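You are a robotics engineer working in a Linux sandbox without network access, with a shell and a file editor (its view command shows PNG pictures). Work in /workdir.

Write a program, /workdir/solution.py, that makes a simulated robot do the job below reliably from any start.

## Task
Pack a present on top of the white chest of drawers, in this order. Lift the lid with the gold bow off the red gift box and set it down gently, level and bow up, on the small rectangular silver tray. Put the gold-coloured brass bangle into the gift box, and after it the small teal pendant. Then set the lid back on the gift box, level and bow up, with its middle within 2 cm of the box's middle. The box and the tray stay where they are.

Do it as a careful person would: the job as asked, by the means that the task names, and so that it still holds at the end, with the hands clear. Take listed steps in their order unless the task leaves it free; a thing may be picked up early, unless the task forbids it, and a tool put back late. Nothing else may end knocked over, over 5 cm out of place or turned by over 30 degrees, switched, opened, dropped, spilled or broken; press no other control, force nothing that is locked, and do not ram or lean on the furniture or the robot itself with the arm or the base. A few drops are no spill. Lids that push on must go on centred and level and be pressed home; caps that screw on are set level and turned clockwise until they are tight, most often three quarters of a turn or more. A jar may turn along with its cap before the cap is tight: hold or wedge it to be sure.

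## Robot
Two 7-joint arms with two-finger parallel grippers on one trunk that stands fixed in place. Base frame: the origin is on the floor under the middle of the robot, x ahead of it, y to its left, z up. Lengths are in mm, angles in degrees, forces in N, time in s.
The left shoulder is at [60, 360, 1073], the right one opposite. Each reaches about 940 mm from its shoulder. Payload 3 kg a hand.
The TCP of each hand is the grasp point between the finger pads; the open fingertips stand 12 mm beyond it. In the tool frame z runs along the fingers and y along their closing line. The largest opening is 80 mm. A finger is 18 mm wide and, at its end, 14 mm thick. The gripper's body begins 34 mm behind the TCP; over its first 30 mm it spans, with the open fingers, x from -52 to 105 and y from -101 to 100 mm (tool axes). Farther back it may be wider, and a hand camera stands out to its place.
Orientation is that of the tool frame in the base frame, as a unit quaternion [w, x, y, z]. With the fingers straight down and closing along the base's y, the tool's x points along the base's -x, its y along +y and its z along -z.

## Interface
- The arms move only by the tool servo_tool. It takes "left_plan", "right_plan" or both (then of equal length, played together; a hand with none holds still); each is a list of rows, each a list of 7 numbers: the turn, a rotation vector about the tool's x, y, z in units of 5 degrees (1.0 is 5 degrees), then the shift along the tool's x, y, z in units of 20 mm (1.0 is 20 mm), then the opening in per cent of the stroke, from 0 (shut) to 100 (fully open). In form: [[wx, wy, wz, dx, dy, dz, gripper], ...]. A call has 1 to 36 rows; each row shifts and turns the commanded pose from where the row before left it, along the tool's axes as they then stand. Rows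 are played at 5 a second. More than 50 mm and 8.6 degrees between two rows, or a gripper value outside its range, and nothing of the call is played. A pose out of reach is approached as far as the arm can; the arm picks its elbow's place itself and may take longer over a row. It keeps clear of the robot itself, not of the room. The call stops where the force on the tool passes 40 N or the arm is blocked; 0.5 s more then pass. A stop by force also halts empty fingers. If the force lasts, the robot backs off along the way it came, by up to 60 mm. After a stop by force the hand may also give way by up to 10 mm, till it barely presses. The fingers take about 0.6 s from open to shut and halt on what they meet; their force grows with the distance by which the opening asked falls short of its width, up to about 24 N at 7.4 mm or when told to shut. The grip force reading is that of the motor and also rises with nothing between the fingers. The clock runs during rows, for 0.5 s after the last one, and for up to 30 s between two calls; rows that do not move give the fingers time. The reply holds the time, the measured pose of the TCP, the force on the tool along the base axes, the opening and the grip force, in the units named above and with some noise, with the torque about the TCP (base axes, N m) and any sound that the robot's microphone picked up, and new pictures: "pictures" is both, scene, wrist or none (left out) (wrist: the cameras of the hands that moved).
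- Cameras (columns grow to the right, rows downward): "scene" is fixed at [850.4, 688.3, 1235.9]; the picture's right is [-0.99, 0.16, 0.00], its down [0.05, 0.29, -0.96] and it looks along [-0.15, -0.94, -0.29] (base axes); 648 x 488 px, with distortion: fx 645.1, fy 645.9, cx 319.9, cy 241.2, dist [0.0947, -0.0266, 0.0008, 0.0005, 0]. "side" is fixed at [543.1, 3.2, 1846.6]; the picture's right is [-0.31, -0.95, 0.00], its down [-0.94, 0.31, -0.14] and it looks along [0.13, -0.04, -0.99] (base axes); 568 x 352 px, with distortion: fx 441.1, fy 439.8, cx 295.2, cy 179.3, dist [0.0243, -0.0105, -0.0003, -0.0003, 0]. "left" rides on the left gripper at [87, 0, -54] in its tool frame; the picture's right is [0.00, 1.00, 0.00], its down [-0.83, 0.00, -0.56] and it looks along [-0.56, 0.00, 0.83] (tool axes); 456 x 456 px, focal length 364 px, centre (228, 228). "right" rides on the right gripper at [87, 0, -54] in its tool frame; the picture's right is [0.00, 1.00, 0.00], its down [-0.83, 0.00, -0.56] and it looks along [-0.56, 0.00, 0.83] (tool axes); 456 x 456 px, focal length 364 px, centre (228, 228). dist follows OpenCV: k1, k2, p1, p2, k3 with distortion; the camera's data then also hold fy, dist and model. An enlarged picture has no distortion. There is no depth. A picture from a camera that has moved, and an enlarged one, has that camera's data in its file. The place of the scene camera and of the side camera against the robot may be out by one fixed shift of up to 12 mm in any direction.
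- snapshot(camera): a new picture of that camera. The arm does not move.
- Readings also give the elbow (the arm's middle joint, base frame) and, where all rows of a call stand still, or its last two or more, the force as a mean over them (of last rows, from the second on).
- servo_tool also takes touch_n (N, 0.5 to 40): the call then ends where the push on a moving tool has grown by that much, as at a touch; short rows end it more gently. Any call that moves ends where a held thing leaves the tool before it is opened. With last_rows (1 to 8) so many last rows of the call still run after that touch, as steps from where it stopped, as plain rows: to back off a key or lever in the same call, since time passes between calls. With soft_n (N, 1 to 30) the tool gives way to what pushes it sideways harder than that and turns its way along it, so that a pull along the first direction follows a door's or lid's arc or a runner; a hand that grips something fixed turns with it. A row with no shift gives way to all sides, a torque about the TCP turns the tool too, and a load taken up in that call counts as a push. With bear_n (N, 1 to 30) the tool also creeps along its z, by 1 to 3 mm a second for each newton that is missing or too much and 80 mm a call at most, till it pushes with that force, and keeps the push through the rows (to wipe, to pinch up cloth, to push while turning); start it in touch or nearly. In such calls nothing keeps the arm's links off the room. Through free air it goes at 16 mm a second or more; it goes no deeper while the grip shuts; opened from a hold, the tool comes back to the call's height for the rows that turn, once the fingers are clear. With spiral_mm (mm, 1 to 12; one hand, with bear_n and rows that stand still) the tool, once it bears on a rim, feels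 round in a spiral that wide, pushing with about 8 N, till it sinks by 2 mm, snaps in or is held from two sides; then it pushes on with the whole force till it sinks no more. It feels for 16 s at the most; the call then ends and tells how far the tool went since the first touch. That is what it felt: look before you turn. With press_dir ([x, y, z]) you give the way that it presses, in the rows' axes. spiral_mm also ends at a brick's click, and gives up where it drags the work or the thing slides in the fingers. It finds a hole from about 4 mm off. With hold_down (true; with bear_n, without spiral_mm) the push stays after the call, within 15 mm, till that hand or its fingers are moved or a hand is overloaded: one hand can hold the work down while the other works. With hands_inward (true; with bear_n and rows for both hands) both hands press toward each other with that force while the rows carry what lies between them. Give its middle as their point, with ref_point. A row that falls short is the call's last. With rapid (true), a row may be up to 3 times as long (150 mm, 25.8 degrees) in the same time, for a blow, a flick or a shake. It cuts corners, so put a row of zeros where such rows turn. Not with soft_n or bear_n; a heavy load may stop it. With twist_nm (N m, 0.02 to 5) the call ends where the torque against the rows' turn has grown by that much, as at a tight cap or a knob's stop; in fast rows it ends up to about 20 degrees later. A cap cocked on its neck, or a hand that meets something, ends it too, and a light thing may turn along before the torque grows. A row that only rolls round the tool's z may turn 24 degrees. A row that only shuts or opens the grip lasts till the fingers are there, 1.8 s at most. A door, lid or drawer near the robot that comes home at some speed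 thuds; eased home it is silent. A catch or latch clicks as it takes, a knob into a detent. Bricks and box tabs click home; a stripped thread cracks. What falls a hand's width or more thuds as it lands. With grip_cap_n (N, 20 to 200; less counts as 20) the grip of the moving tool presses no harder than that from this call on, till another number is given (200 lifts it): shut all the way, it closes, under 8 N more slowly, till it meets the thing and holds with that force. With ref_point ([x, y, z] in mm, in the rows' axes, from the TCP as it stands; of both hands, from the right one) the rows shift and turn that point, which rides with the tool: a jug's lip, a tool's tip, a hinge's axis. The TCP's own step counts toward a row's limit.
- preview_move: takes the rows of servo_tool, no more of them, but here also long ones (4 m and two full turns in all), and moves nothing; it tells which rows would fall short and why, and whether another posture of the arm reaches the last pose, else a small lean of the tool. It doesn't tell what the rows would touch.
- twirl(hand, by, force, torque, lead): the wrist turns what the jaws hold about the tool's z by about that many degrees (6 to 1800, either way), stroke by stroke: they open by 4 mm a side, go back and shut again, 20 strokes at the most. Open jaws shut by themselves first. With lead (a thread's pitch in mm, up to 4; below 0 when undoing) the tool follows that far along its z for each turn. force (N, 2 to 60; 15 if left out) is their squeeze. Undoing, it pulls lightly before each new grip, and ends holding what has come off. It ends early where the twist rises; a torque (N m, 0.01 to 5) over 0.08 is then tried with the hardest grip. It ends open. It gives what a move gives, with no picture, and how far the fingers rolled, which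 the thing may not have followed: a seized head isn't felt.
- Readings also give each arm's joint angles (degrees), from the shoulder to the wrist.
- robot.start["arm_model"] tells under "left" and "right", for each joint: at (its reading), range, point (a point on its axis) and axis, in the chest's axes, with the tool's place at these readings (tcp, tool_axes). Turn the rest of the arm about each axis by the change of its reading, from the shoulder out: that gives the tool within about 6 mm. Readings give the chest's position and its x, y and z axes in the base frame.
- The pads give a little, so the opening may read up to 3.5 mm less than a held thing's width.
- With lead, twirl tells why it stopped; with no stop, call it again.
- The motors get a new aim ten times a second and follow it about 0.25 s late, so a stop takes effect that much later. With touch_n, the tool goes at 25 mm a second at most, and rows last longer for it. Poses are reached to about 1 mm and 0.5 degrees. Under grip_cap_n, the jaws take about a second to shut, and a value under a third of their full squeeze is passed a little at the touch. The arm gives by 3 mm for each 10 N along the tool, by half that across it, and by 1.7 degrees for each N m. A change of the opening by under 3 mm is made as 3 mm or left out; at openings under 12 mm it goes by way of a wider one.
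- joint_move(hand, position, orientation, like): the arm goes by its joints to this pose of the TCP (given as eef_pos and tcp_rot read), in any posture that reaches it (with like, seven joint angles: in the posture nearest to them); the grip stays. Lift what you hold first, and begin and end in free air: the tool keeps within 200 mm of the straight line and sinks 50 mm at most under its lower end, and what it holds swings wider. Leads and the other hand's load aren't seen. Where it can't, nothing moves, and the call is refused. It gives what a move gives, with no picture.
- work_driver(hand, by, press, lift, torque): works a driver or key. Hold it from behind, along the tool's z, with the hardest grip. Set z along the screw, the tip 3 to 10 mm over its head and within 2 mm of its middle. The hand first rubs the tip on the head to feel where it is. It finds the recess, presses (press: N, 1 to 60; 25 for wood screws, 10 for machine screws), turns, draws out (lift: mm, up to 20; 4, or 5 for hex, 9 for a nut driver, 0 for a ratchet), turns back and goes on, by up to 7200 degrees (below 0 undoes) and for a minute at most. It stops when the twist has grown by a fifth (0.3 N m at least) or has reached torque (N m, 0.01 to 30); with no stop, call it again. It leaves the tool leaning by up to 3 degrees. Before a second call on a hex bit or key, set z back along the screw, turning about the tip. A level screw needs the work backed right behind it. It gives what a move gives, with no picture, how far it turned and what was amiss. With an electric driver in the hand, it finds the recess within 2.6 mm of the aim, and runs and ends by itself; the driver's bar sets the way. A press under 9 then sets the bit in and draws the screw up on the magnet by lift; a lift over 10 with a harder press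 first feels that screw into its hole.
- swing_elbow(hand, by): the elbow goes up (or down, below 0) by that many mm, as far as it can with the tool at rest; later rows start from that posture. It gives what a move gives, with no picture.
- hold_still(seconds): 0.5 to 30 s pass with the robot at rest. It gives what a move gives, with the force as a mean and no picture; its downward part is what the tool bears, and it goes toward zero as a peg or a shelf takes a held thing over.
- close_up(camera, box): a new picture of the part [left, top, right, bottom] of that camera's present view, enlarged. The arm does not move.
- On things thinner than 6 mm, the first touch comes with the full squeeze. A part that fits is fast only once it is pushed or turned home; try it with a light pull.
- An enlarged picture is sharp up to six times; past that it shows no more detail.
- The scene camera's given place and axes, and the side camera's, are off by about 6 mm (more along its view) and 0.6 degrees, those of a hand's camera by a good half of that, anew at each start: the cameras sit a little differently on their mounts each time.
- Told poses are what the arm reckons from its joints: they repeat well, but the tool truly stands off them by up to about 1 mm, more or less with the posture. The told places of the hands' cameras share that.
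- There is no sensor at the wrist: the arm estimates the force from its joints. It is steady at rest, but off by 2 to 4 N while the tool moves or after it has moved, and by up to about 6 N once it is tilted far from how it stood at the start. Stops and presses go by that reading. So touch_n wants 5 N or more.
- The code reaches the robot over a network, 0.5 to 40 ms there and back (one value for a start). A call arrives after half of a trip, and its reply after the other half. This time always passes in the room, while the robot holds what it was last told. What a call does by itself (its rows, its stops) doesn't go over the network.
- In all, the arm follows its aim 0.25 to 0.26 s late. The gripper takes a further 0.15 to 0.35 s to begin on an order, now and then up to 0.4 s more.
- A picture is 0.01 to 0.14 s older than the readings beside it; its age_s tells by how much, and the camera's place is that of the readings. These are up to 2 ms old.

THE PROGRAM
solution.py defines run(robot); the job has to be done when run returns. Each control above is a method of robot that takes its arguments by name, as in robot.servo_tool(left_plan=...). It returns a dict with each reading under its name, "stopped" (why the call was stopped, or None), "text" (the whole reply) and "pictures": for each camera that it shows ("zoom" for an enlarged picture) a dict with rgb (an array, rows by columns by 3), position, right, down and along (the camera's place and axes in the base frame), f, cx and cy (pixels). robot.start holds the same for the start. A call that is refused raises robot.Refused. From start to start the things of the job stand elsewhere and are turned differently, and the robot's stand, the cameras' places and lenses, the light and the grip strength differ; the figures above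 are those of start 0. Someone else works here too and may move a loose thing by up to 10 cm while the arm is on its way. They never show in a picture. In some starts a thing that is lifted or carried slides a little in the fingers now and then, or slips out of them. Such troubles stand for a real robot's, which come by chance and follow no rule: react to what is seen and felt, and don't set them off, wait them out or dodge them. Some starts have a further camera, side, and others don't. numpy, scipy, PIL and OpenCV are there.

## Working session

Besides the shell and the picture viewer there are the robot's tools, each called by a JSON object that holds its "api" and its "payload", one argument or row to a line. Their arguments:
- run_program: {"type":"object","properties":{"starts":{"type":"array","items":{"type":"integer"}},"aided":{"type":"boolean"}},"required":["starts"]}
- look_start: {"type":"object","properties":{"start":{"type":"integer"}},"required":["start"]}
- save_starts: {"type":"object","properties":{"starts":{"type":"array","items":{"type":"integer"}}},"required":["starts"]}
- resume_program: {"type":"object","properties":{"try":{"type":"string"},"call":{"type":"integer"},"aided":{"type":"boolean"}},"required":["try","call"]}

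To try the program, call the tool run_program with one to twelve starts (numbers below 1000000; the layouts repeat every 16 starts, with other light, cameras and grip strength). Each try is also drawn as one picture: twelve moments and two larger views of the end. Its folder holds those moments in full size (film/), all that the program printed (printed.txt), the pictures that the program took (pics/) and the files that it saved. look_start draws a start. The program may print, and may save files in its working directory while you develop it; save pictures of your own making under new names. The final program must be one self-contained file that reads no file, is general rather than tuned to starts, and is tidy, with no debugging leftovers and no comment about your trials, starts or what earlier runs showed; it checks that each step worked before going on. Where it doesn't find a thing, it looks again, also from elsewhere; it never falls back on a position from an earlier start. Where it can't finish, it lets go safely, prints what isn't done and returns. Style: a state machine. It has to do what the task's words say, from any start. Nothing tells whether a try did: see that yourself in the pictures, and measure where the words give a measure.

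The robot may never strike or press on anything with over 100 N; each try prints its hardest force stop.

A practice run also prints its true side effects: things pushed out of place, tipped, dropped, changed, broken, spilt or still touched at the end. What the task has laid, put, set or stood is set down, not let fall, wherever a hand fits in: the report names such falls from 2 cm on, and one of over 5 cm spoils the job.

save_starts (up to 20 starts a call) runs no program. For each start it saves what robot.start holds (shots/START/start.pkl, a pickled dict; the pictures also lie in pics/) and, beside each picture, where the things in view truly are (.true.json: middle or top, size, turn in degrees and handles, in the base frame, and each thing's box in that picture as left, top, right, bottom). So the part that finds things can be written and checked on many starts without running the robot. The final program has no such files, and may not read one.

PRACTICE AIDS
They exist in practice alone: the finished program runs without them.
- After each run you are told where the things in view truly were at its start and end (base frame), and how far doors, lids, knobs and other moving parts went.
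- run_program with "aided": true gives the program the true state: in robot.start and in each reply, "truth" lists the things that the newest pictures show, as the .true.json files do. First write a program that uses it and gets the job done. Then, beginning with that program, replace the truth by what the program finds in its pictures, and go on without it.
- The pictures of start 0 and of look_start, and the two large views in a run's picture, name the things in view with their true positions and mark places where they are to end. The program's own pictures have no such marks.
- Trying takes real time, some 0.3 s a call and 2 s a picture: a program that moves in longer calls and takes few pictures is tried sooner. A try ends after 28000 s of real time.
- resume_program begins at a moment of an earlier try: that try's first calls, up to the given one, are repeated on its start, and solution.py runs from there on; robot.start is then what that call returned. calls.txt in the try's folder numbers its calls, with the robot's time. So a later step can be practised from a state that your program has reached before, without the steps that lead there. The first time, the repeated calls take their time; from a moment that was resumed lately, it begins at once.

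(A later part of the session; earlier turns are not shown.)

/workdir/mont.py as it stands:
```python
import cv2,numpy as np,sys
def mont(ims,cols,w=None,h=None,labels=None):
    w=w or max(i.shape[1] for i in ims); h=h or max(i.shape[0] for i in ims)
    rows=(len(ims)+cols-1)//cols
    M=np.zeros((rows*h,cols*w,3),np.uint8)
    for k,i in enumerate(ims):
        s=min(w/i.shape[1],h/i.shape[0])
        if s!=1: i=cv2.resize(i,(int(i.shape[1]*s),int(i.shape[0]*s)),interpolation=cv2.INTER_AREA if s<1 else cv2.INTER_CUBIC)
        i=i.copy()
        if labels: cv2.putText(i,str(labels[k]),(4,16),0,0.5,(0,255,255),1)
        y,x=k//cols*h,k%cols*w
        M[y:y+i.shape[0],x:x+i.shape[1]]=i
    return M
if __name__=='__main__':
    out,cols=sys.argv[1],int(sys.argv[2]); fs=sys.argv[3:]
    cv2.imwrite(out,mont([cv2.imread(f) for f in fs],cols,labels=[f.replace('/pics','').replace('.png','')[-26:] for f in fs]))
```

View /workdir/runs/034_start156/film.png

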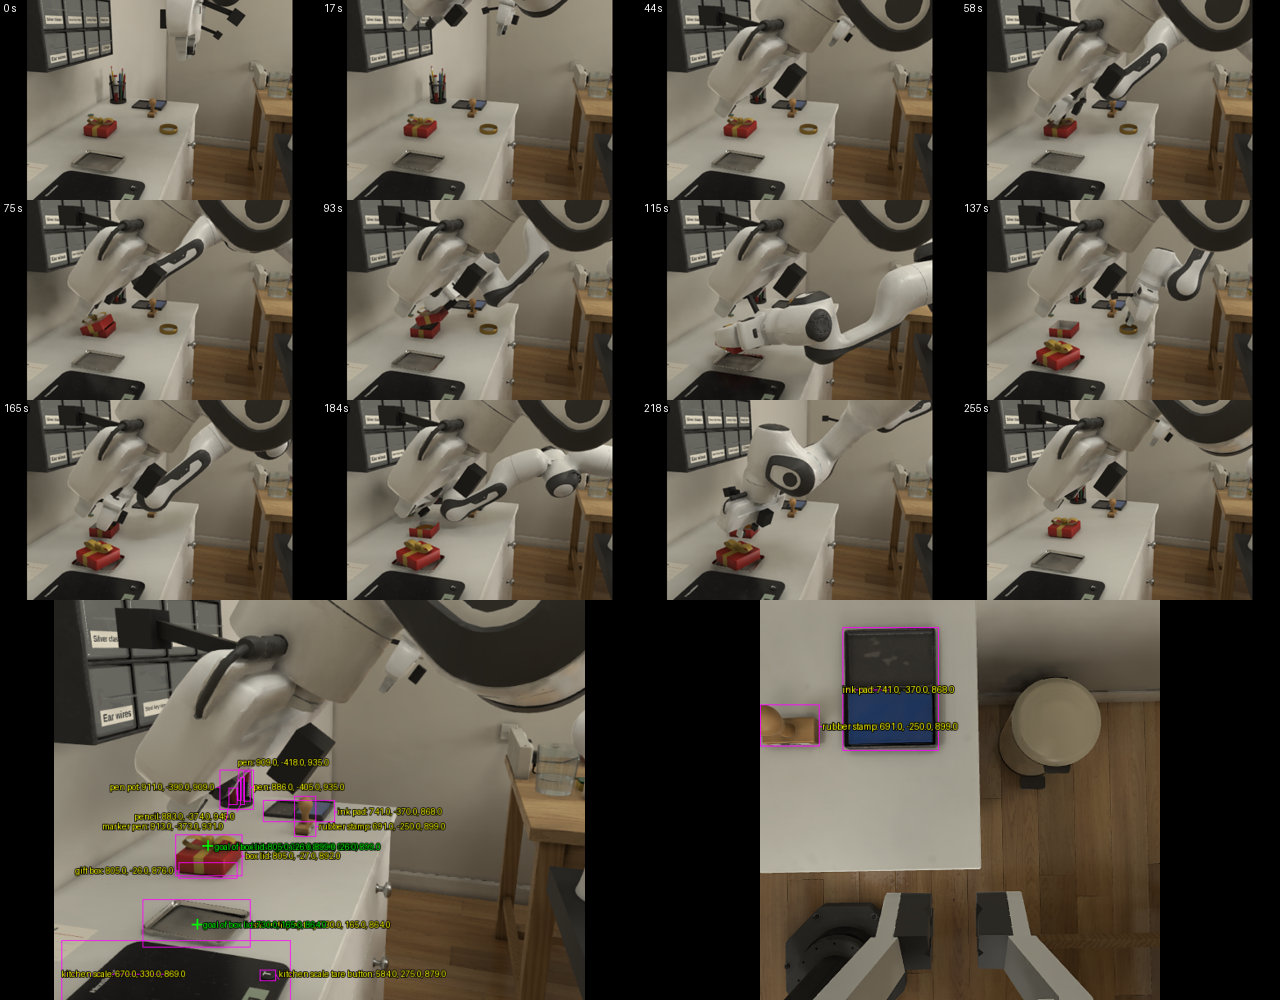

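```bash
cd /workdir && sed -n '/STATE grasp 0/,/STATE carry 0/p' runs/034_start156/trace.txt | cut -c1-210 | head -90
```

```text
STATE grasp 0
      #29 r t=52 n=1 [818.3, -25.9, 958.6] op 38.2 F[-1, -1, 1] q[22, 48, 3, 70, -17, 40, -149] 
      #30 r t=58 n=23 [818.9, -25.9, 916.3] op 38.2 F[-2, -2, 2] q[23, 51, 3, 70, -18, 36, -147] 
      #31 r t=59 n=2 [818.8, -26.0, 916.1] op 17.3 F[-2, -2, 2] q[23, 51, 3, 71, -18, 35, -147] 
STATE pick_up 0
      #32 r t=61 n=7 [819.1, -25.5, 957.9] op 0.0 F[-1, -1, 0] q[22, 48, 4, 71, -18, 39, -148] STOP stopped in row 7 (right hand): the held thing left the tool; the commanded pose is now the measured one
PRINT Setback: stopped in row 7 (right hand): the held thing left the tool; the commanded pose is now the measured one
STATE recover 0
      #33 r t=62 n=1 [819.1, -25.5, 957.8] op 0.0 F[-1, -1, 0] q[22, 48, 4, 71, -18, 39, -148] PIC 
    still_held False held [-20.5  -0.5  45.7]   nfit 0 
PRINT Lost the lid
      #34 r t=63 n=2 [819.1, -25.4, 957.8] op 38.0 F[-1, -1, 0] q[22, 48, 4, 71, -18, 39, -148] 
      #35 r t=64 n=1 [819.1, -25.4, 957.8] op 38.0 F[-1, -1, 0] q[22, 48, 4, 71, -18, 39, -148] 
STATE search 0
      #36 r t=65 n=3 [782.4, -40.5, 958.5] op 38.0 F[-1, -2, 1] q[12, 39, 14, 90, -19, 22, -168] 
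      #37 r t=66 n=1 [784.2, -40.4, 949.8] op 38.0 F[-3, -1, 1] q[12, 40, 14, 90, -18, 21, -168] 
      #38 r t=67 n=2 [784.5, -40.9, 949.5] op 80.0 F[-3, -1, 1] q[12, 40, 14, 90, -18, 22, -168] 
      #39 r t=68 n=1 [784.5, -40.9, 949.6] op 80.0 F[-3, -1, 1] q[12, 40, 14, 90, -18, 22, -168] PIC 
    locate lid -> [829.0, -25.7, 874.6] yaw 0.0 tilt 22.8   nfit 12 [829.0, -25.7, 874.6] yaw 0.0 tilt 22.8 0.83 1.00 | [831.7, -25.6, 866.2] yaw -0.9 tilt 0.0 0.33 1.00
STATE choose 0
    plan lid right score -2 lean 27 head 3
STATE approach 0
      #40 r t=70 n=2 [784.5, -40.9, 949.6] op 38.2 F[-3, -1, 1] q[12, 40, 14, 90, -18, 22, -168] 
      #41 r t=70 n=1 [784.2, -41.1, 960.6] op 38.2 F[0, -1, 0] q[11, 39, 14, 90, -18, 23, -169] 
      #42 r t=72 n=3 [799.6, -28.6, 960.9] op 38.2 F[-2, -2, 0] q[22, 43, 3, 79, -20, 34, -144] 
      #43 r t=72 n=1 [799.4, -28.2, 961.3] op 38.2 F[-2, -2, 1] q[22, 43, 3, 80, -20, 33, -144] PIC 
    locate lid -> [828.6, -26.6, 875.6] yaw -0.0 tilt 23.0   nfit 2 [828.6, -26.6, 875.6] yaw -0.0 tilt 23.0 0.76 0.90 | [826.0, -26.4, 866.0] yaw -0.3 tilt 0.0 0.26 0.87
      #44 r t=73 n=2 [845.0, -26.8, 954.7] op 38.2 F[-2, -1, 0] q[21, 54, 5, 62, -18, 40, -148] 
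      #45 r t=74 n=1 [845.0, -26.4, 953.9] op 38.2 F[-2, 0, 0] q[21, 53, 5, 62, -18, 39, -148] PIC 
    locate lid -> [829.1, -26.7, 875.9] yaw -0.1 tilt 23.4   nfit 2 [829.1, -26.7, 875.9] yaw -0.1 tilt 23.4 0.78 0.64 | [827.8, -26.6, 866.0] yaw 0.1 tilt 0.0 0.26 0.71
STATE grasp 0
      #46 r t=75 n=1 [845.0, -26.3, 953.9] op 38.2 F[-2, -2, 1] q[21, 54, 4, 62, -18, 40, -148] 
      #47 r t=79 n=19 [845.2, -26.7, 923.6] op 38.2 F[-2, -2, 2] q[22, 56, 4, 61, -19, 39, -147] 
      #48 r t=80 n=2 [845.1, -26.7, 923.7] op 15.3 F[-3, -2, 3] q[22, 56, 4, 61, -19, 39, -147] 
STATE free_lid 0
      #49 r t=88 n=36 [819.1, -24.1, 924.2] op 15.3 F[2, -4, 13] q[40, 51, -24, 84, -32, 4, -120] 
      #50 r t=89 n=3 [816.7, -23.7, 924.4] op 15.3 F[2, -2, 14] q[42, 51, -27, 85, -33, 3, -118] 
STATE pick_up 0
      #51 r t=91 n=5 [815.0, -24.4, 950.0] op 15.3 F[-3, -1, 0] q[42, 48, -26, 86, -34, 4, -119] 
      #52 r t=91 n=1 [814.9, -23.9, 949.7] op 15.3 F[-3, -1, 0] q[42, 48, -26, 86, -34, 4, -119] PIC 
    still_held True held [-43.5   0.2  21.8]   nfit 3 [816.2, -23.0, 895.0] yaw -2.8 tilt 1.4 0.19 0.37 | [803.4, -25.0, 902.4] yaw 3.8 tilt 20.0 1.00 0.22
STATE leave_box 0
      #53 r t=92 n=1 [815.4, -24.3, 966.9] op 15.3 F[-3, -1, 1] q[41, 46, -25, 86, -34, 6, -120] 
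      #54 r t=93 n=2 [780.2, -26.1, 967.2] op 15.3 F[-1, -1, 1] q[49, 42, -32, 95, -38, 2, -114] 
      #55 r t=94 n=1 [780.2, -26.3, 967.3] op 15.3 F[-2, -1, 1] q[49, 42, -32, 95, -38, 2, -114] PIC 
    still_held True held [-45.5   0.2  24.7]   nfit 2 [769.9, -27.2, 916.6] yaw 3.9 tilt 18.0 1.00 0.24 | [769.9, -27.2, 916.6] yaw 3.9 tilt 18.0 1.00 0.24
    box_is_gone True nfit 1 [819.8, -25.3, 860.0] yaw 0.4 tilt 0.0 0.00 0.37
PRINT The box has come along with the lid
      #56 r t=96 n=6 [815.1, -23.1, 953.6] op 15.3 F[-5, -1, 7] q[42, 48, -26, 86, -36, 4, -117] 
STATE free_lid 0
      #57 r t=103 n=36 [813.6, -26.3, 935.4] op 15.3 F[-3, -2, 7] q[62, 64, -57, 88, -30, -10, -95] STOP stopped in row 35 (right hand): the force on the tool changed by as much as was asked; the commanded pose
STATE pick_up 0
      #58 r t=104 n=3 [808.8, -26.3, 940.1] op 15.3 F[-2, -2, 7] q[69, 74, -69, 91, -23, -16, -90] 
      #59 r t=106 n=3 [808.6, -26.5, 957.4] op 15.3 F[-4, -2, 0] q[69, 72, -68, 91, -24, -16, -90] 
      #60 r t=106 n=1 [808.7, -26.4, 957.4] op 15.3 F[-4, -2, -1] q[69, 72, -69, 91, -24, -16, -90] PIC 
    still_held True held [-47.1   0.8  19.5]   nfit 2 [809.7, -26.7, 906.4] yaw 1.6 tilt 6.1 1.00 0.32 | [809.7, -26.7, 906.4] yaw 1.6 tilt 6.1 1.00 0.32
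STATE leave_box 0
      #61 r t=107 n=1 [808.9, -26.4, 970.0] op 15.3 F[-4, -2, 0] q[69, 70, -68, 92, -26, -15, -91] 
      #62 r t=108 n=2 [773.8, -27.6, 970.7] op 15.3 F[-4, -2, 1] q[76, 70, -72, 101, -24, -18, -89] 
      #63 r t=109 n=1 [773.7, -27.2, 970.9] op 15.3 F[-4, -2, 1] q[76, 70, -72, 101, -24, -18, -90] PIC 
    still_held True held [-47.    0.7  19.5]   nfit 2 [774.6, -27.4, 920.1] yaw 1.4 tilt 6.3 1.00 0.25 | [774.6, -27.4, 920.1] yaw 1.4 tilt 6.3 1.00 0.25
    box_is_gone False nfit 1 [819.8, -25.3, 860.0] yaw 0.4 tilt 0.0 0.00 0.00
STATE carry 0
```

```bash
cd /workdir && grep -n 'locate box' runs/034_start162/trace.txt | cut -c1-100; sed -n '/STATE carry 2/,/STATE choose 2/p' runs/034_start162/trace.txt | cut -c1-210 | head -60; echo; sed -n '/STATE carry 3/,/STATE finish/p' runs/034_start153/trace.txt | cut -c1-210
```

```text
103:    locate box -> [840.4, -25.4, 860.0] yaw 3.1 tilt 0.0   nfit 2 [840.4, -25.4, 859.9] yaw 3.1 
115:    locate box -> [841.0, -25.1, 860.0] yaw 3.1 tilt 0.0   nfit 2 [841.0, -25.1, 859.9] yaw 3.1 
180:    locate box -> [840.9, -25.0, 860.0] yaw 3.1 tilt 0.0   nfit 2 [840.9, -25.0, 859.7] yaw 3.1 
196:    locate box -> [840.9, -24.8, 860.0] yaw 3.1 tilt 0.0   nfit 2 [840.9, -24.8, 860.0] yaw 3.1 
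225:    locate box -> [840.4, -24.8, 860.0] yaw 3.2 tilt 0.0   nfit 2 [840.4, -24.8, 860.3] yaw 3.2 
STATE carry 2
      #88 r t=154 n=2 [654.0, -180.5, 923.0] op 0.0 F[0, 0, 0] q[34, 23, -13, 114, -36, 45, -73] STOP stopped in row 2 (right hand): the held thing left the tool; the commanded pose is now the measured one
PRINT Setback: stopped in row 2 (right hand): the held thing left the tool; the commanded pose is now the measured one
STATE recover 2
      #89 r t=155 n=1 [654.0, -180.5, 922.8] op 0.0 F[0, 0, 0] q[34, 23, -13, 114, -36, 45, -73] PIC 
    still_held False held [-7.2  0.  13.5]   nfit 0 
PRINT Lost the pendant
      #90 r t=156 n=2 [654.0, -180.4, 922.8] op 37.1 F[0, 0, 0] q[34, 23, -13, 114, -36, 45, -73] 
      #91 r t=158 n=3 [653.7, -181.0, 943.9] op 37.1 F[1, -1, 0] q[34, 20, -12, 114, -35, 47, -75] 
STATE search 2
      #92 r t=158 n=1 [653.6, -181.0, 968.6] op 37.1 F[0, 0, 0] q[34, 18, -12, 113, -35, 50, -76] 
      #93 r t=161 n=10 [616.2, -192.4, 971.0] op 37.1 F[2, -1, 2] q[5, 7, 11, 139, -6, 4, -175] 
      #94 r t=163 n=2 [616.1, -191.9, 971.0] op 80.0 F[0, 0, 1] q[5, 7, 11, 139, -6, 4, -175] 
      #95 r t=163 n=1 [616.1, -191.9, 971.0] op 80.0 F[0, 0, 1] q[5, 7, 11, 139, -6, 4, -175] PIC 
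    locate pendant -> [661.9, -180.9, 860.0] yaw 102.5 tilt 0.0   nfit 2 [661.9, -180.8, 861.4] yaw 77.3 tilt 0.0 0.91 1.00 | [661.9, -180.9, 860.1] yaw 77.5 tilt 0.0 0.91 1.00
STATE choose 2
STATE carry 2
      #109 r t=184 n=2 [662.0, -183.7, 922.7] op 24.0 F[0, 1, -1] q[31, 20, -13, 120, -43, 30, -89] 
      #110 r t=186 n=10 [782.7, -38.1, 923.5] op 24.0 F[-1, 0, 0] q[13, 42, 12, 89, -33, 22, -145] 
      #111 r t=187 n=1 [782.6, -38.2, 923.7] op 24.0 F[0, 0, 0] q[13, 42, 12, 89, -33, 22, -145] PIC 
    still_held True held [-8.   0.1 13.2]   nfit 2 [782.5, -38.3, 908.3] yaw 148.0 tilt 0.3 0.93 0.76 | [782.5, -38.3, 908.3] yaw 148.0 tilt 0.3 0.93 0.76
    locate box -> [840.9, -25.0, 860.0] yaw 3.1 tilt 0.0   nfit 2 [840.9, -25.0, 859.7] yaw 3.1 tilt 0.0 1.00 1.00 | [840.9, -25.0, 859.7] yaw 3.1 tilt 0.0 1.00 1.00
    locate bangle -> [840.0, -25.2, 864.0] yaw -12.1 tilt 0.0   nfit 2 [839.9, -25.1, 864.4] yaw -9.8 tilt 1.5 0.90 1.00 | [840.0, -25.2, 864.1] yaw -8.5 tilt 0.0 0.97 1.00
STATE set_down 2
      #112 r t=188 n=3 [839.6, -24.5, 922.8] op 24.0 F[0, -1, 0] q[14, 54, 15, 68, -30, 30, -152] 
      #113 r t=189 n=1 [839.4, -24.5, 923.0] op 24.0 F[0, -1, 0] q[14, 54, 15, 68, -30, 30, -152] PIC 
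    still_held True held [-8.   0.1 13.2]   nfit 2 [839.2, -24.7, 907.6] yaw 148.1 tilt 0.1 0.94 0.76 | [839.2, -24.7, 907.6] yaw 148.1 tilt 0.1 0.94 0.76
      #114 r t=190 n=1 [840.6, -24.8, 923.1] op 24.0 F[0, -1, 1] q[14, 54, 15, 68, -30, 31, -152] 
      #115 r t=195 n=21 [840.0, -25.1, 887.2] op 24.0 F[2, 0, 2] q[14, 58, 14, 67, -31, 28, -151] 
      #116 r t=196 n=2 [839.9, -25.2, 888.3] op 28.8 F[-1, 0, 3] q[14, 58, 14, 67, -31, 28, -150] 
      #117 r t=197 n=1 [839.5, -25.1, 889.5] op 28.8 F[0, 0, 1] q[14, 58, 14, 67, -31, 29, -150] 
      #118 r t=198 n=2 [839.4, -25.1, 889.5] op 15.0 F[0, 0, 1] q[14, 58, 14, 67, -31, 29, -150] 
      #119 r t=200 n=6 [839.6, -25.4, 925.6] op 15.0 F[1, 0, 0] q[13, 54, 15, 68, -30, 31, -151] 
STATE check 2
      #120 r t=201 n=1 [839.2, -25.2, 946.0] op 15.0 F[0, 1, 2] q[13, 52, 16, 68, -30, 33, -152] 
      #121 r t=202 n=2 [796.4, -35.9, 945.4] op 15.0 F[0, 1, 2] q[12, 43, 15, 84, -32, 26, -147] 
      #122 r t=202 n=1 [795.9, -35.9, 946.0] op 15.0 F[0, -1, 1] q[12, 43, 15, 84, -32, 26, -147] PIC 
    locate box -> [840.9, -24.8, 860.0] yaw 3.1 tilt 0.0   nfit 2 [840.9, -24.8, 860.0] yaw 3.1 tilt 0.0 1.00 1.00 | [840.9, -24.8, 860.0] yaw 3.1 tilt 0.0 1.00 1.00
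    locate bangle -> [842.2, -25.0, 864.0] yaw -12.1 tilt 0.0   nfit 2 [842.6, -25.0, 865.3] yaw -10.6 tilt 4.0 0.81 1.00 | [842.2, -25.0, 864.7] yaw -13.9 tilt 0.0 0.91 1.00
    locate pendant -> [838.8, -25.2, 864.0] yaw 145.5 tilt 0.0   nfit 2 [838.9, -25.2, 865.1] yaw 147.0 tilt 0.3 0.94 1.00 | [838.8, -25.2, 864.1] yaw 145.5 tilt 0.0 0.94 1.00
    locate pendant -> [838.8, -25.2, 864.0] yaw 149.7 tilt 0.0   nfit 2 [838.9, -25.2, 864.9] yaw 145.5 tilt 0.0 0.94 1.00 | [838.8, -25.2, 864.1] yaw 144.7 tilt 0.0 0.93 1.00
STATE choose 2

STATE carry 3
      #123 r t=197 n=1 [665.0, 163.6, 957.7] op 15.2 F[0, 1, -2] q[36, 45, 6, 72, -4, 48, -185] 
      #124 r t=199 n=10 [653.3, 28.3, 959.6] op 15.2 F[-1, 1, -1] q[43, 29, -10, 99, -5, 40, -144] 
      #125 r t=200 n=1 [653.4, 27.8, 959.9] op 15.2 F[-1, 1, -1] q[43, 29, -10, 99, -5, 40, -143] PIC 
    still_held True held [-11.7   0.1  49.5]   nfit 2 [654.9, 27.9, 909.1] yaw 1.2 tilt 0.4 1.00 0.74 | [654.9, 27.9, 909.1] yaw 1.2 tilt 0.4 1.00 0.74
    locate box -> [749.3, 31.1, 860.0] yaw 0.9 tilt 0.0   nfit 2 [749.3, 31.1, 859.0] yaw 0.9 tilt 0.0 1.00 0.51 | [749.3, 31.1, 859.0] yaw 0.9 tilt 0.0 1.00 0.51
STATE set_down 3
      #126 r t=202 n=5 [746.8, 32.0, 959.9] op 15.2 F[-2, 0, 0] q[38, 44, -10, 74, -1, 49, -150] 
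      #127 r t=203 n=1 [748.3, 30.6, 958.8] op 15.2 F[-2, 1, 0] q[38, 44, -10, 74, -1, 49, -149] 
      #128 r t=203 n=1 [748.3, 30.5, 958.9] op 15.2 F[-2, 1, 0] q[38, 44, -10, 74, -1, 49, -149] PIC 
    still_held True held [-11.8   0.   49.5]   nfit 2 [750.3, 30.5, 908.0] yaw 0.7 tilt 0.2 1.00 0.49 | [750.3, 30.5, 908.0] yaw 0.7 tilt 0.2 1.00 0.49
      #129 r t=204 n=1 [747.8, 31.3, 958.6] op 15.2 F[-1, 1, -1] q[38, 45, -9, 73, -1, 50, -149] 
      #130 r t=207 n=36 [747.4, 31.9, 940.2] op 15.6 F[0, 0, -1] q[37, 46, -9, 74, -1, 47, -149] STOP stopped in row 11 (right hand): the force on the tool changed by as much as was asked; the commanded pose no
PRINT Setback: the lid stopped short of its seat
STATE recover 3
      #131 r t=208 n=1 [747.8, 31.3, 940.9] op 15.6 F[0, 1, -2] q[37, 46, -9, 74, -1, 47, -149] PIC 
    still_held True held [-11.3   0.7  49.6]   nfit 2 [750.0, 30.9, 890.1] yaw 1.3 tilt 0.7 1.00 0.43 | [750.0, 30.9, 890.1] yaw 1.3 tilt 0.7 1.00 0.43
      #132 r t=209 n=3 [747.7, 31.0, 958.9] op 15.2 F[-1, 1, 0] q[37, 44, -9, 74, -2, 49, -149] 
STATE carry 3
      #133 r t=211 n=5 [652.2, 29.1, 958.0] op 15.2 F[1, 2, -2] q[42, 29, -9, 100, -6, 39, -142] 
      #134 r t=211 n=1 [652.3, 28.9, 958.5] op 15.2 F[1, 2, -2] q[42, 29, -9, 100, -6, 39, -142] PIC 
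    still_held True held [-11.2   0.7  49.6]   nfit 2 [654.4, 28.7, 907.7] yaw 0.8 tilt 0.6 0.97 0.74 | [654.4, 28.7, 907.7] yaw 0.8 tilt 0.6 0.97 0.74
    locate box -> [749.6, 31.0, 860.0] yaw 1.2 tilt 0.0   nfit 2 [749.6, 31.0, 858.8] yaw 1.2 tilt 0.0 1.00 0.50 | [749.6, 31.0, 858.8] yaw 1.2 tilt 0.0 1.00 0.50
STATE set_down 3
      #135 r t=213 n=5 [746.4, 31.6, 959.3] op 15.2 F[-1, 1, 0] q[36, 44, -8, 73, -1, 50, -150] 
      #136 r t=214 n=1 [747.4, 30.8, 958.9] op 15.2 F[-1, 0, -1] q[36, 44, -8, 73, -1, 50, -150] PIC 
    still_held True held [-11.3   0.6  49.6]   nfit 2 [748.7, 31.1, 908.0] yaw 1.4 tilt 0.6 1.00 0.47 | [748.7, 31.1, 908.0] yaw 1.4 tilt 0.6 1.00 0.47
      #137 r t=215 n=1 [748.0, 31.4, 959.0] op 15.2 F[-1, -1, -2] q[36, 44, -8, 74, -1, 49, -149] 
      #138 r t=222 n=36 [751.0, 35.3, 918.6] op 15.2 F[-2, 1, -2] q[36, 48, -7, 73, -2, 46, -149] 
      #139 r t=225 n=16 [750.7, 35.1, 915.6] op 15.2 F[-1, 1, -1] q[36, 48, -7, 73, -2, 46, -149] STOP stopped in row 12 (right hand): the force on the tool changed by as much as was asked; the commanded pose n
      #140 r t=227 n=2 [750.7, 35.0, 915.6] op 38.2 F[-1, 1, -1] q[36, 48, -7, 73, -2, 46, -149] 
      #141 r t=229 n=7 [751.0, 35.3, 958.4] op 38.2 F[-1, 0, -3] q[35, 46, -6, 71, -3, 50, -149] 
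STATE check 3
      #142 r t=230 n=1 [751.1, 35.3, 970.1] op 38.2 F[-2, 1, -2] q[35, 45, -6, 71, -3, 51, -149] 
      #143 r t=230 n=2 [706.7, 33.8, 977.8] op 38.2 F[1, 1, -1] q[38, 36, -6, 85, -5, 46, -146] 
      #144 r t=231 n=1 [706.0, 34.0, 978.7] op 38.2 F[1, 1, 0] q[37, 36, -6, 85, -5, 47, -146] PIC 
    locate lid -> [751.9, 35.2, 866.0] yaw 1.4 tilt 0.0   nfit 2 [751.7, 35.1, 865.0] yaw 1.4 tilt 0.9 0.78 1.00 | [751.9, 35.2, 865.3] yaw 1.4 tilt 0.0 0.79 1.00
STATE choose 3
STATE finish 3
```

```bash
cd /workdir && sed -n '/STATE approach 3/,/STATE finish/p' runs/034_start162/trace.txt | cut -c1-210; cat pic.py; ls runs/034_start156/pics | head -40
```

```text
STATE approach 3
      #123 r t=204 n=2 [795.9, -35.9, 945.9] op 37.8 F[0, -1, 1] q[12, 43, 15, 84, -32, 26, -147] 
      #124 r t=205 n=1 [795.8, -35.5, 960.7] op 37.8 F[2, -2, 0] q[11, 42, 16, 84, -31, 28, -148] 
      #125 r t=206 n=5 [648.2, 84.2, 975.2] op 37.8 F[1, -1, 2] q[12, 31, 25, 106, -35, 12, -158] 
      #126 r t=207 n=1 [647.1, 85.4, 974.0] op 37.8 F[0, -1, 1] q[12, 31, 25, 106, -35, 12, -158] PIC 
    locate lid -> [684.0, 116.0, 869.0] yaw 36.2 tilt 0.0   nfit 2 [684.0, 116.1, 868.9] yaw 36.2 tilt 0.5 0.77 1.00 | [684.0, 116.0, 868.9] yaw 36.2 tilt 0.0 0.77 1.00
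      #127 r t=208 n=2 [682.5, 113.0, 970.0] op 37.8 F[-1, -1, 2] q[14, 39, 25, 94, -35, 17, -160] 
      #128 r t=209 n=1 [681.9, 115.2, 939.6] op 37.8 F[1, -1, 0] q[16, 42, 23, 94, -37, 14, -158] 
      #129 r t=209 n=1 [681.9, 115.3, 939.3] op 37.8 F[1, -1, 0] q[16, 42, 23, 94, -37, 14, -158] PIC 
    locate lid -> [684.3, 116.0, 869.0] yaw 36.3 tilt 0.0   nfit 2 [684.5, 116.2, 868.3] yaw 36.3 tilt 0.6 0.78 0.49 | [684.3, 116.0, 868.7] yaw 36.3 tilt 0.0 0.78 0.49
STATE grasp 3
      #130 r t=210 n=1 [682.9, 114.2, 939.3] op 37.8 F[-1, 0, 1] q[16, 42, 23, 94, -37, 14, -158] 
      #131 r t=214 n=14 [682.5, 114.3, 918.8] op 37.8 F[0, -1, 1] q[17, 44, 22, 94, -38, 13, -157] 
      #132 r t=215 n=2 [682.5, 114.3, 918.8] op 17.3 F[0, -1, 1] q[17, 44, 21, 94, -38, 13, -157] 
STATE pick_up 3
      #133 r t=216 n=3 [682.5, 113.7, 938.0] op 17.0 F[0, -1, 0] q[15, 42, 23, 94, -37, 14, -158] 
      #134 r t=217 n=1 [682.3, 113.9, 938.5] op 17.0 F[0, -1, 0] q[15, 42, 23, 94, -37, 14, -158] PIC 
    still_held True held [-26.3   0.1  42.6]   nfit 2 [684.6, 115.6, 888.6] yaw 34.5 tilt 0.6 0.98 0.54 | [684.6, 115.6, 888.5] yaw 34.5 tilt 0.6 0.98 0.54
STATE carry 3
      #135 r t=218 n=1 [681.6, 113.2, 957.7] op 17.0 F[-1, -1, 1] q[15, 40, 24, 95, -34, 16, -161] 
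      #136 r t=220 n=9 [744.4, -38.1, 958.4] op 17.0 F[0, 1, 2] q[21, 33, 4, 100, -39, 17, -132] 
      #137 r t=221 n=1 [744.6, -38.3, 958.4] op 17.0 F[-1, 0, 2] q[21, 33, 4, 100, -39, 17, -132] PIC 
    still_held True held [-26.4   0.1  42.5]   nfit 2 [747.3, -38.5, 908.4] yaw 3.3 tilt 0.2 1.00 0.54 | [747.3, -38.5, 908.4] yaw 3.3 tilt 0.2 1.00 0.54
    locate box -> [840.4, -24.8, 860.0] yaw 3.2 tilt 0.0   nfit 2 [840.4, -24.8, 860.3] yaw 3.2 tilt 0.0 0.92 1.00 | [840.4, -24.8, 860.3] yaw 3.2 tilt 0.0 0.92 1.00
STATE set_down 3
      #138 r t=222 n=5 [837.9, -26.0, 957.7] op 17.0 F[-1, 0, 1] q[17, 49, 9, 72, -32, 28, -143] 
      #139 r t=223 n=1 [837.7, -25.8, 957.3] op 17.0 F[0, 0, 1] q[17, 49, 9, 72, -32, 28, -143] PIC 
    still_held True held [-26.4   0.1  42.5]   nfit 2 [840.3, -26.0, 907.3] yaw 2.7 tilt 0.1 1.00 0.48 | [840.3, -26.0, 907.3] yaw 2.7 tilt 0.1 1.00 0.48
      #140 r t=224 n=1 [837.9, -24.7, 958.4] op 17.0 F[0, 0, 0] q[17, 50, 10, 72, -32, 28, -144] 
      #141 r t=229 n=36 [837.4, -24.7, 918.4] op 15.4 F[0, 1, 2] q[17, 53, 8, 72, -34, 24, -142] STOP stopped in row 24 (right hand): the force on the tool changed by as much as was asked; the commanded pose no
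      #142 r t=231 n=2 [837.4, -24.7, 918.4] op 38.1 F[0, 1, 2] q[17, 53, 8, 72, -34, 24, -142] 
      #143 r t=232 n=6 [837.0, -24.1, 958.4] op 38.1 F[0, 1, 0] q[16, 49, 10, 73, -33, 27, -143] 
STATE check 3
      #144 r t=234 n=2 [792.8, -31.6, 955.8] op 38.1 F[1, 0, 0] q[17, 41, 8, 87, -36, 21, -137] 
      #145 r t=234 n=1 [793.2, -30.7, 948.9] op 38.1 F[0, 1, 1] q[18, 42, 7, 87, -36, 21, -137] 
      #146 r t=235 n=1 [793.1, -30.9, 948.8] op 38.1 F[0, 1, 1] q[18, 42, 7, 87, -36, 21, -137] PIC 
    locate lid -> [840.5, -24.3, 866.0] yaw 8.2 tilt 0.0   nfit 2 [840.5, -24.2, 865.7] yaw 8.2 tilt 0.3 0.81 1.00 | [840.5, -24.3, 865.8] yaw 8.2 tilt 0.0 0.81 1.00
STATE choose 3
STATE finish 3
import pickle,sys,cv2,numpy as np
from mont import mont
# pic.py cols scale crop run:call ...
cols,sc=int(sys.argv[1]),float(sys.argv[2]); crop=eval(sys.argv[3]); ims=[];C={}
for a in sys.argv[4:]:
    run,c=a.split(':'); L=C.setdefault(run,None) or pickle.load(open('runs/%s/log.pkl'%run,'rb')); C[run]=L
    P=L[int(c)][2]['pictures']; im=list(P.values())[0]['rgb'][...,::-1]
    if crop: im=im[crop[1]:crop[3],crop[0]:crop[2]]
    ims.append(cv2.resize(np.ascontiguousarray(im),None,fx=sc,fy=sc,interpolation=cv2.INTER_CUBIC))
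cv2.imwrite('v/a.png',mont(ims,cols,labels=[a[-12:] for a in sys.argv[4:]]))
000_left.json
000_left.png
000_right.json
000_right.png
000_scene.json
000_scene.png
000_side.json
000_side.png
009_left.json
009_left.png
011_left.json
011_left.png
014_left.json
014_left.png
019_right.json
019_right.png
021_right.json
021_right.png
024_right.json
024_right.png
031_right.json
031_right.png
035_right.json
035_right.png
041_right.json
041_right.png
048_right.json
048_right.png
053_right.json
053_right.png
055_right.json
055_right.png
065_right.json
065_right.png
069_right.json
069_right.png
075_right.json
075_right.png
078_right.json
078_right.png
```

```bash
cd /workdir && python3 pic.py 3 0.9 None 034_start156:39 034_start156:45 034_start156:52 034_start156:55 034_start156:60 034_start156:63
```

```text
(no output)
```

View /workdir/v/a.png

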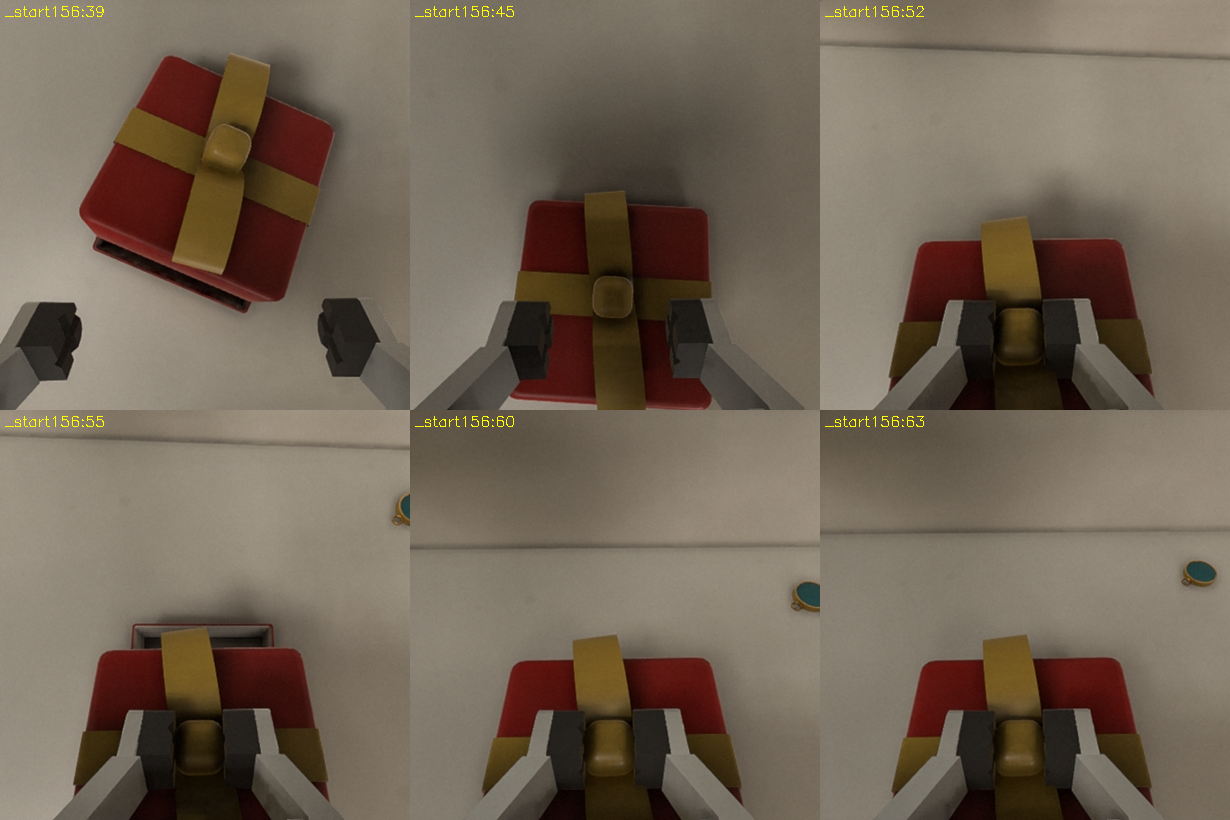

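```bash
cd /workdir && grep -H 'locate lid' runs/0[2-3]*/trace.txt | awk '{ for(i=1;i<=NF;i++) if($i=="tilt"){ if ($(i+1)+0>3) print; break } }' | cut -c1-120; ls -d runs/0[23]* | tr '\n' ' ' | fold -w 200; cat rec_jam.py rec_jam2.py | head -60
```

```text
runs/020_start82/trace.txt:    locate lid -> [686.4, 114.9, 868.8] yaw 30.6 tilt 7.1   nfit 2 [686.4, 114.9, 868.8] yaw 
runs/021_start100/trace.txt:    locate lid -> [800.2, 13.4, 868.4] yaw 0.2 tilt 4.5   nfit 2 [800.2, 13.4, 868.4] yaw 0.
runs/022_start98/trace.txt:    locate lid -> [779.1, 5.1, 853.9] yaw 20.3 tilt 6.5   nfit 2 [779.1, 5.1, 853.9] yaw 20.3
runs/023_start112/trace.txt:    locate lid -> [832.2, -77.3, 869.3] yaw -0.5 tilt 7.1   nfit 2 [832.2, -77.3, 869.3] yaw
runs/023_start115/trace.txt:    locate lid -> [756.0, 62.9, 870.0] yaw 29.0 tilt 6.1   nfit 2 [756.0, 62.9, 870.0] yaw 2
runs/024_start122/trace.txt:    locate lid -> [867.2, -77.1, 869.5] yaw -0.2 tilt 3.5   nfit 2 [867.2, -77.1, 869.5] yaw
runs/024_start124/trace.txt:    locate lid -> [730.3, 167.5, 870.5] yaw 33.9 tilt 6.9   nfit 2 [730.3, 167.5, 870.5] yaw
runs/024_start125/trace.txt:    locate lid -> [677.1, 55.1, 869.9] yaw 33.3 tilt 8.0   nfit 2 [677.1, 55.1, 869.9] yaw 3
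runs/024_start125/trace.txt:    locate lid -> [677.5, 55.0, 871.7] yaw 33.2 tilt 7.2   nfit 2 [677.5, 55.0, 871.7] yaw 3
runs/024_start129/trace.txt:    locate lid -> [648.0, 75.3, 873.3] yaw 23.5 tilt 6.1   nfit 2 [648.0, 75.3, 873.3] yaw 2
runs/024_start129/trace.txt:    locate lid -> [647.8, 76.2, 872.7] yaw 23.4 tilt 8.6   nfit 2 [647.8, 76.2, 872.7] yaw 2
runs/024_start131/trace.txt:    locate lid -> [752.9, 62.5, 870.4] yaw 122.3 tilt 9.7   nfit 2 [752.9, 62.5, 870.4] yaw 
runs/027_start137/trace.txt:    locate lid -> [750.9, 30.7, 871.0] yaw 0.4 tilt 6.2   nfit 4 [750.9, 30.7, 871.0] yaw 0.
runs/027_start139/trace.txt:    locate lid -> [801.0, -23.8, 880.9] yaw 1.7 tilt 12.8   nfit 2 [801.0, -23.8, 880.9] yaw
runs/027_start139/trace.txt:    locate lid -> [801.0, -22.7, 880.8] yaw 1.8 tilt 12.7   nfit 2 [801.0, -22.7, 880.8] yaw
runs/027_start139/trace.txt:    locate lid -> [800.9, -23.9, 881.5] yaw 2.5 tilt 14.6   nfit 2 [800.9, -23.9, 881.5] yaw
runs/028_start139/trace.txt:    locate lid -> [801.1, -23.1, 877.0] yaw 1.2 tilt 9.2   nfit 2 [801.1, -23.1, 877.0] yaw 
runs/028_start139/trace.txt:    locate lid -> [801.0, -22.4, 880.8] yaw 1.8 tilt 12.9   nfit 2 [801.0, -22.4, 880.8] yaw
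runs/029_start139/trace.txt:    locate lid -> [801.0, -22.5, 880.8] yaw 1.9 tilt 12.9   nfit 2 [801.0, -22.5, 880.8] yaw
runs/029_start139/trace.txt:    locate lid -> [801.0, -23.5, 880.9] yaw 1.8 tilt 12.9   nfit 2 [801.0, -23.5, 880.9] yaw
runs/029_start139/trace.txt:    locate lid -> [801.0, -22.6, 880.9] yaw 1.8 tilt 12.6   nfit 2 [801.0, -22.6, 880.9] yaw
runs/029_start139/trace.txt:    locate lid -> [801.2, -22.8, 880.9] yaw 2.1 tilt 13.3   nfit 2 [801.2, -22.8, 880.9] yaw
runs/030_start139/trace.txt:    locate lid -> [800.8, -22.7, 880.7] yaw 1.8 tilt 12.9   nfit 2 [800.8, -22.7, 880.7] yaw
runs/030_start139/trace.txt:    locate lid -> [800.9, -23.5, 880.9] yaw 1.8 tilt 12.9   nfit 2 [800.9, -23.5, 880.9] yaw
runs/030_start139/trace.txt:    locate lid -> [801.0, -22.6, 880.6] yaw 1.8 tilt 12.6   nfit 2 [801.0, -22.6, 880.6] yaw
runs/030_start139/trace.txt:    locate lid -> [801.2, -23.1, 881.2] yaw 2.2 tilt 13.8   nfit 2 [801.2, -23.1, 881.2] yaw
runs/031_start139/trace.txt:    locate lid -> [802.2, -23.2, 875.8] yaw 1.4 tilt 6.8   nfit 2 [802.2, -23.2, 875.8] yaw 
runs/031_start139/trace.txt:    locate lid -> [801.0, -22.8, 880.9] yaw 1.7 tilt 12.9   nfit 2 [801.0, -22.8, 880.9] yaw
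runs/031_start139/trace.txt:    locate lid -> [800.8, -23.5, 880.9] yaw 1.8 tilt 13.0   nfit 2 [800.8, -23.5, 880.9] yaw
runs/031_start139/trace.txt:    locate lid -> [800.8, -22.9, 880.7] yaw 1.8 tilt 12.8   nfit 2 [800.8, -22.9, 880.7] yaw
runs/031_start139/trace.txt:    locate lid -> [800.9, -22.9, 880.9] yaw 2.0 tilt 13.3   nfit 2 [800.9, -22.9, 880.9] yaw
runs/032_start139/trace.txt:    locate lid -> [801.2, -22.7, 880.7] yaw 1.9 tilt 12.8   nfit 2 [801.2, -22.7, 880.7] yaw
runs/032_start139/trace.txt:    locate lid -> [800.8, -23.4, 880.9] yaw 1.8 tilt 13.0   nfit 2 [800.8, -23.4, 880.9] yaw
runs/032_start139/trace.txt:    locate lid -> [800.8, -22.5, 880.8] yaw 1.8 tilt 12.7   nfit 2 [800.8, -22.5, 880.8] yaw
runs/032_start139/trace.txt:    locate lid -> [801.0, -23.4, 881.3] yaw 2.3 tilt 14.3   nfit 2 [801.0, -23.4, 881.3] yaw
runs/033_start152/trace.txt:    locate lid -> [904.2, -75.7, 869.0] yaw -0.7 tilt 3.2   nfit 2 [904.2, -75.7, 869.0] yaw
runs/034_start156/trace.txt:    locate lid -> [829.0, -25.7, 874.6] yaw 0.0 tilt 22.8   nfit 12 [829.0, -25.7, 874.6] ya
runs/034_start156/trace.txt:    locate lid -> [828.6, -26.6, 875.6] yaw -0.0 tilt 23.0   nfit 2 [828.6, -26.6, 875.6] ya
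runs/034_start156/trace.txt:    locate lid -> [829.1, -26.7, 875.9] yaw -0.1 tilt 23.4   nfit 2 [829.1, -26.7, 875.9] ya
runs/034_start164/trace.txt:    locate lid -> [798.9, 13.5, 866.5] yaw 0.2 tilt 3.1   nfit 2 [798.9, 13.5, 866.5] yaw 0.
runs/020_start65 runs/020_start78 runs/020_start82 runs/020_start84 runs/020_start90 runs/020_start91 runs/021_start100 runs/021_start101 runs/021_start102 runs/021_start103 runs/021_start104 runs/021
_start105 runs/021_start106 runs/021_start107 runs/021_start108 runs/021_start97 runs/021_start98 runs/021_start99 runs/022_start98 runs/023_start109 runs/023_start110 runs/023_start111 runs/023_start
112 runs/023_start113 runs/023_start114 runs/023_start115 runs/023_start116 runs/023_start117 runs/023_start118 runs/023_start119 runs/023_start120 runs/024_start121 runs/024_start122 runs/024_start12
3 runs/024_start124 runs/024_start125 runs/024_start126 runs/024_start127 runs/024_start128 runs/024_start129 runs/024_start130 runs/024_start131 runs/024_start132 runs/025_start116 runs/025_start121 
runs/025_start125 runs/026_start125 runs/026_start129 runs/026_start131 runs/027_start133 runs/027_start134 runs/027_start135 runs/027_start136 runs/027_start137 runs/027_start138 runs/027_start139 ru
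ns/027_start140 runs/028_start139 runs/029_start139 runs/030_start139 runs/031_start139 runs/032_start139 runs/033_start141 runs/033_start142 runs/033_start143 runs/033_start144 runs/033_start145 runs
/033_start146 runs/033_start147 runs/033_start148 runs/033_start149 runs/033_start150 runs/033_start151 runs/033_start152 runs/034_start153 runs/034_start154 runs/034_start155 runs/034_start156 runs/0
34_start157 runs/034_start158 runs/034_start159 runs/034_start160 runs/034_start161 runs/034_start162 runs/034_start163 runs/034_start164 

def _jam_test(self):
    state = self.unfold
    while state != self.grasp:
        try:
            state = state()
        except Setback as why:
            print(why)
            state = self.recover
    hand, pose = self.hand, self.scene.poses["lid"]
    print("lid", pose)
    self.reach_down()
    hand.set_fingers(0)
    self.held = hand.pose.inverse() @ pose
    sag = LID_HALF * np.sin(np.radians(pose.tilt))
    upright = level(*pose.p, pose.yaw) @ self.held.inverse()
    goal = upright.moved(-UP * sag)
    for force in (6, 10, 14, 18, 22, 26, 30):
        r = hand.play(hand.pose.steps_to(goal, 0.8, 1.0), touch_n=force)
        print(force, r["stopped"] and r["stopped"][:20], hand.pose @ self.held, r[hand.name + "_ft_force"], hand.opening)
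        self.still_held(hand.look())
        print("   seen", hand.pose @ self.held)
        if not r["stopped"]:
            break
    hand.set_fingers(38)
    hand.rise(40)
    print(self.scene.locate("lid", [hand.look()]))


Packer.run = _jam_test


_free = Packer.free_lid


def _skip_once(self):
    Packer.free_lid = _free
    return self.pick_up


Packer.free_lid = _skip_once
_choose = Packer.choose
Packer.choose = lambda self: self.finish if self.due_step() > 0 else _choose(self)
```

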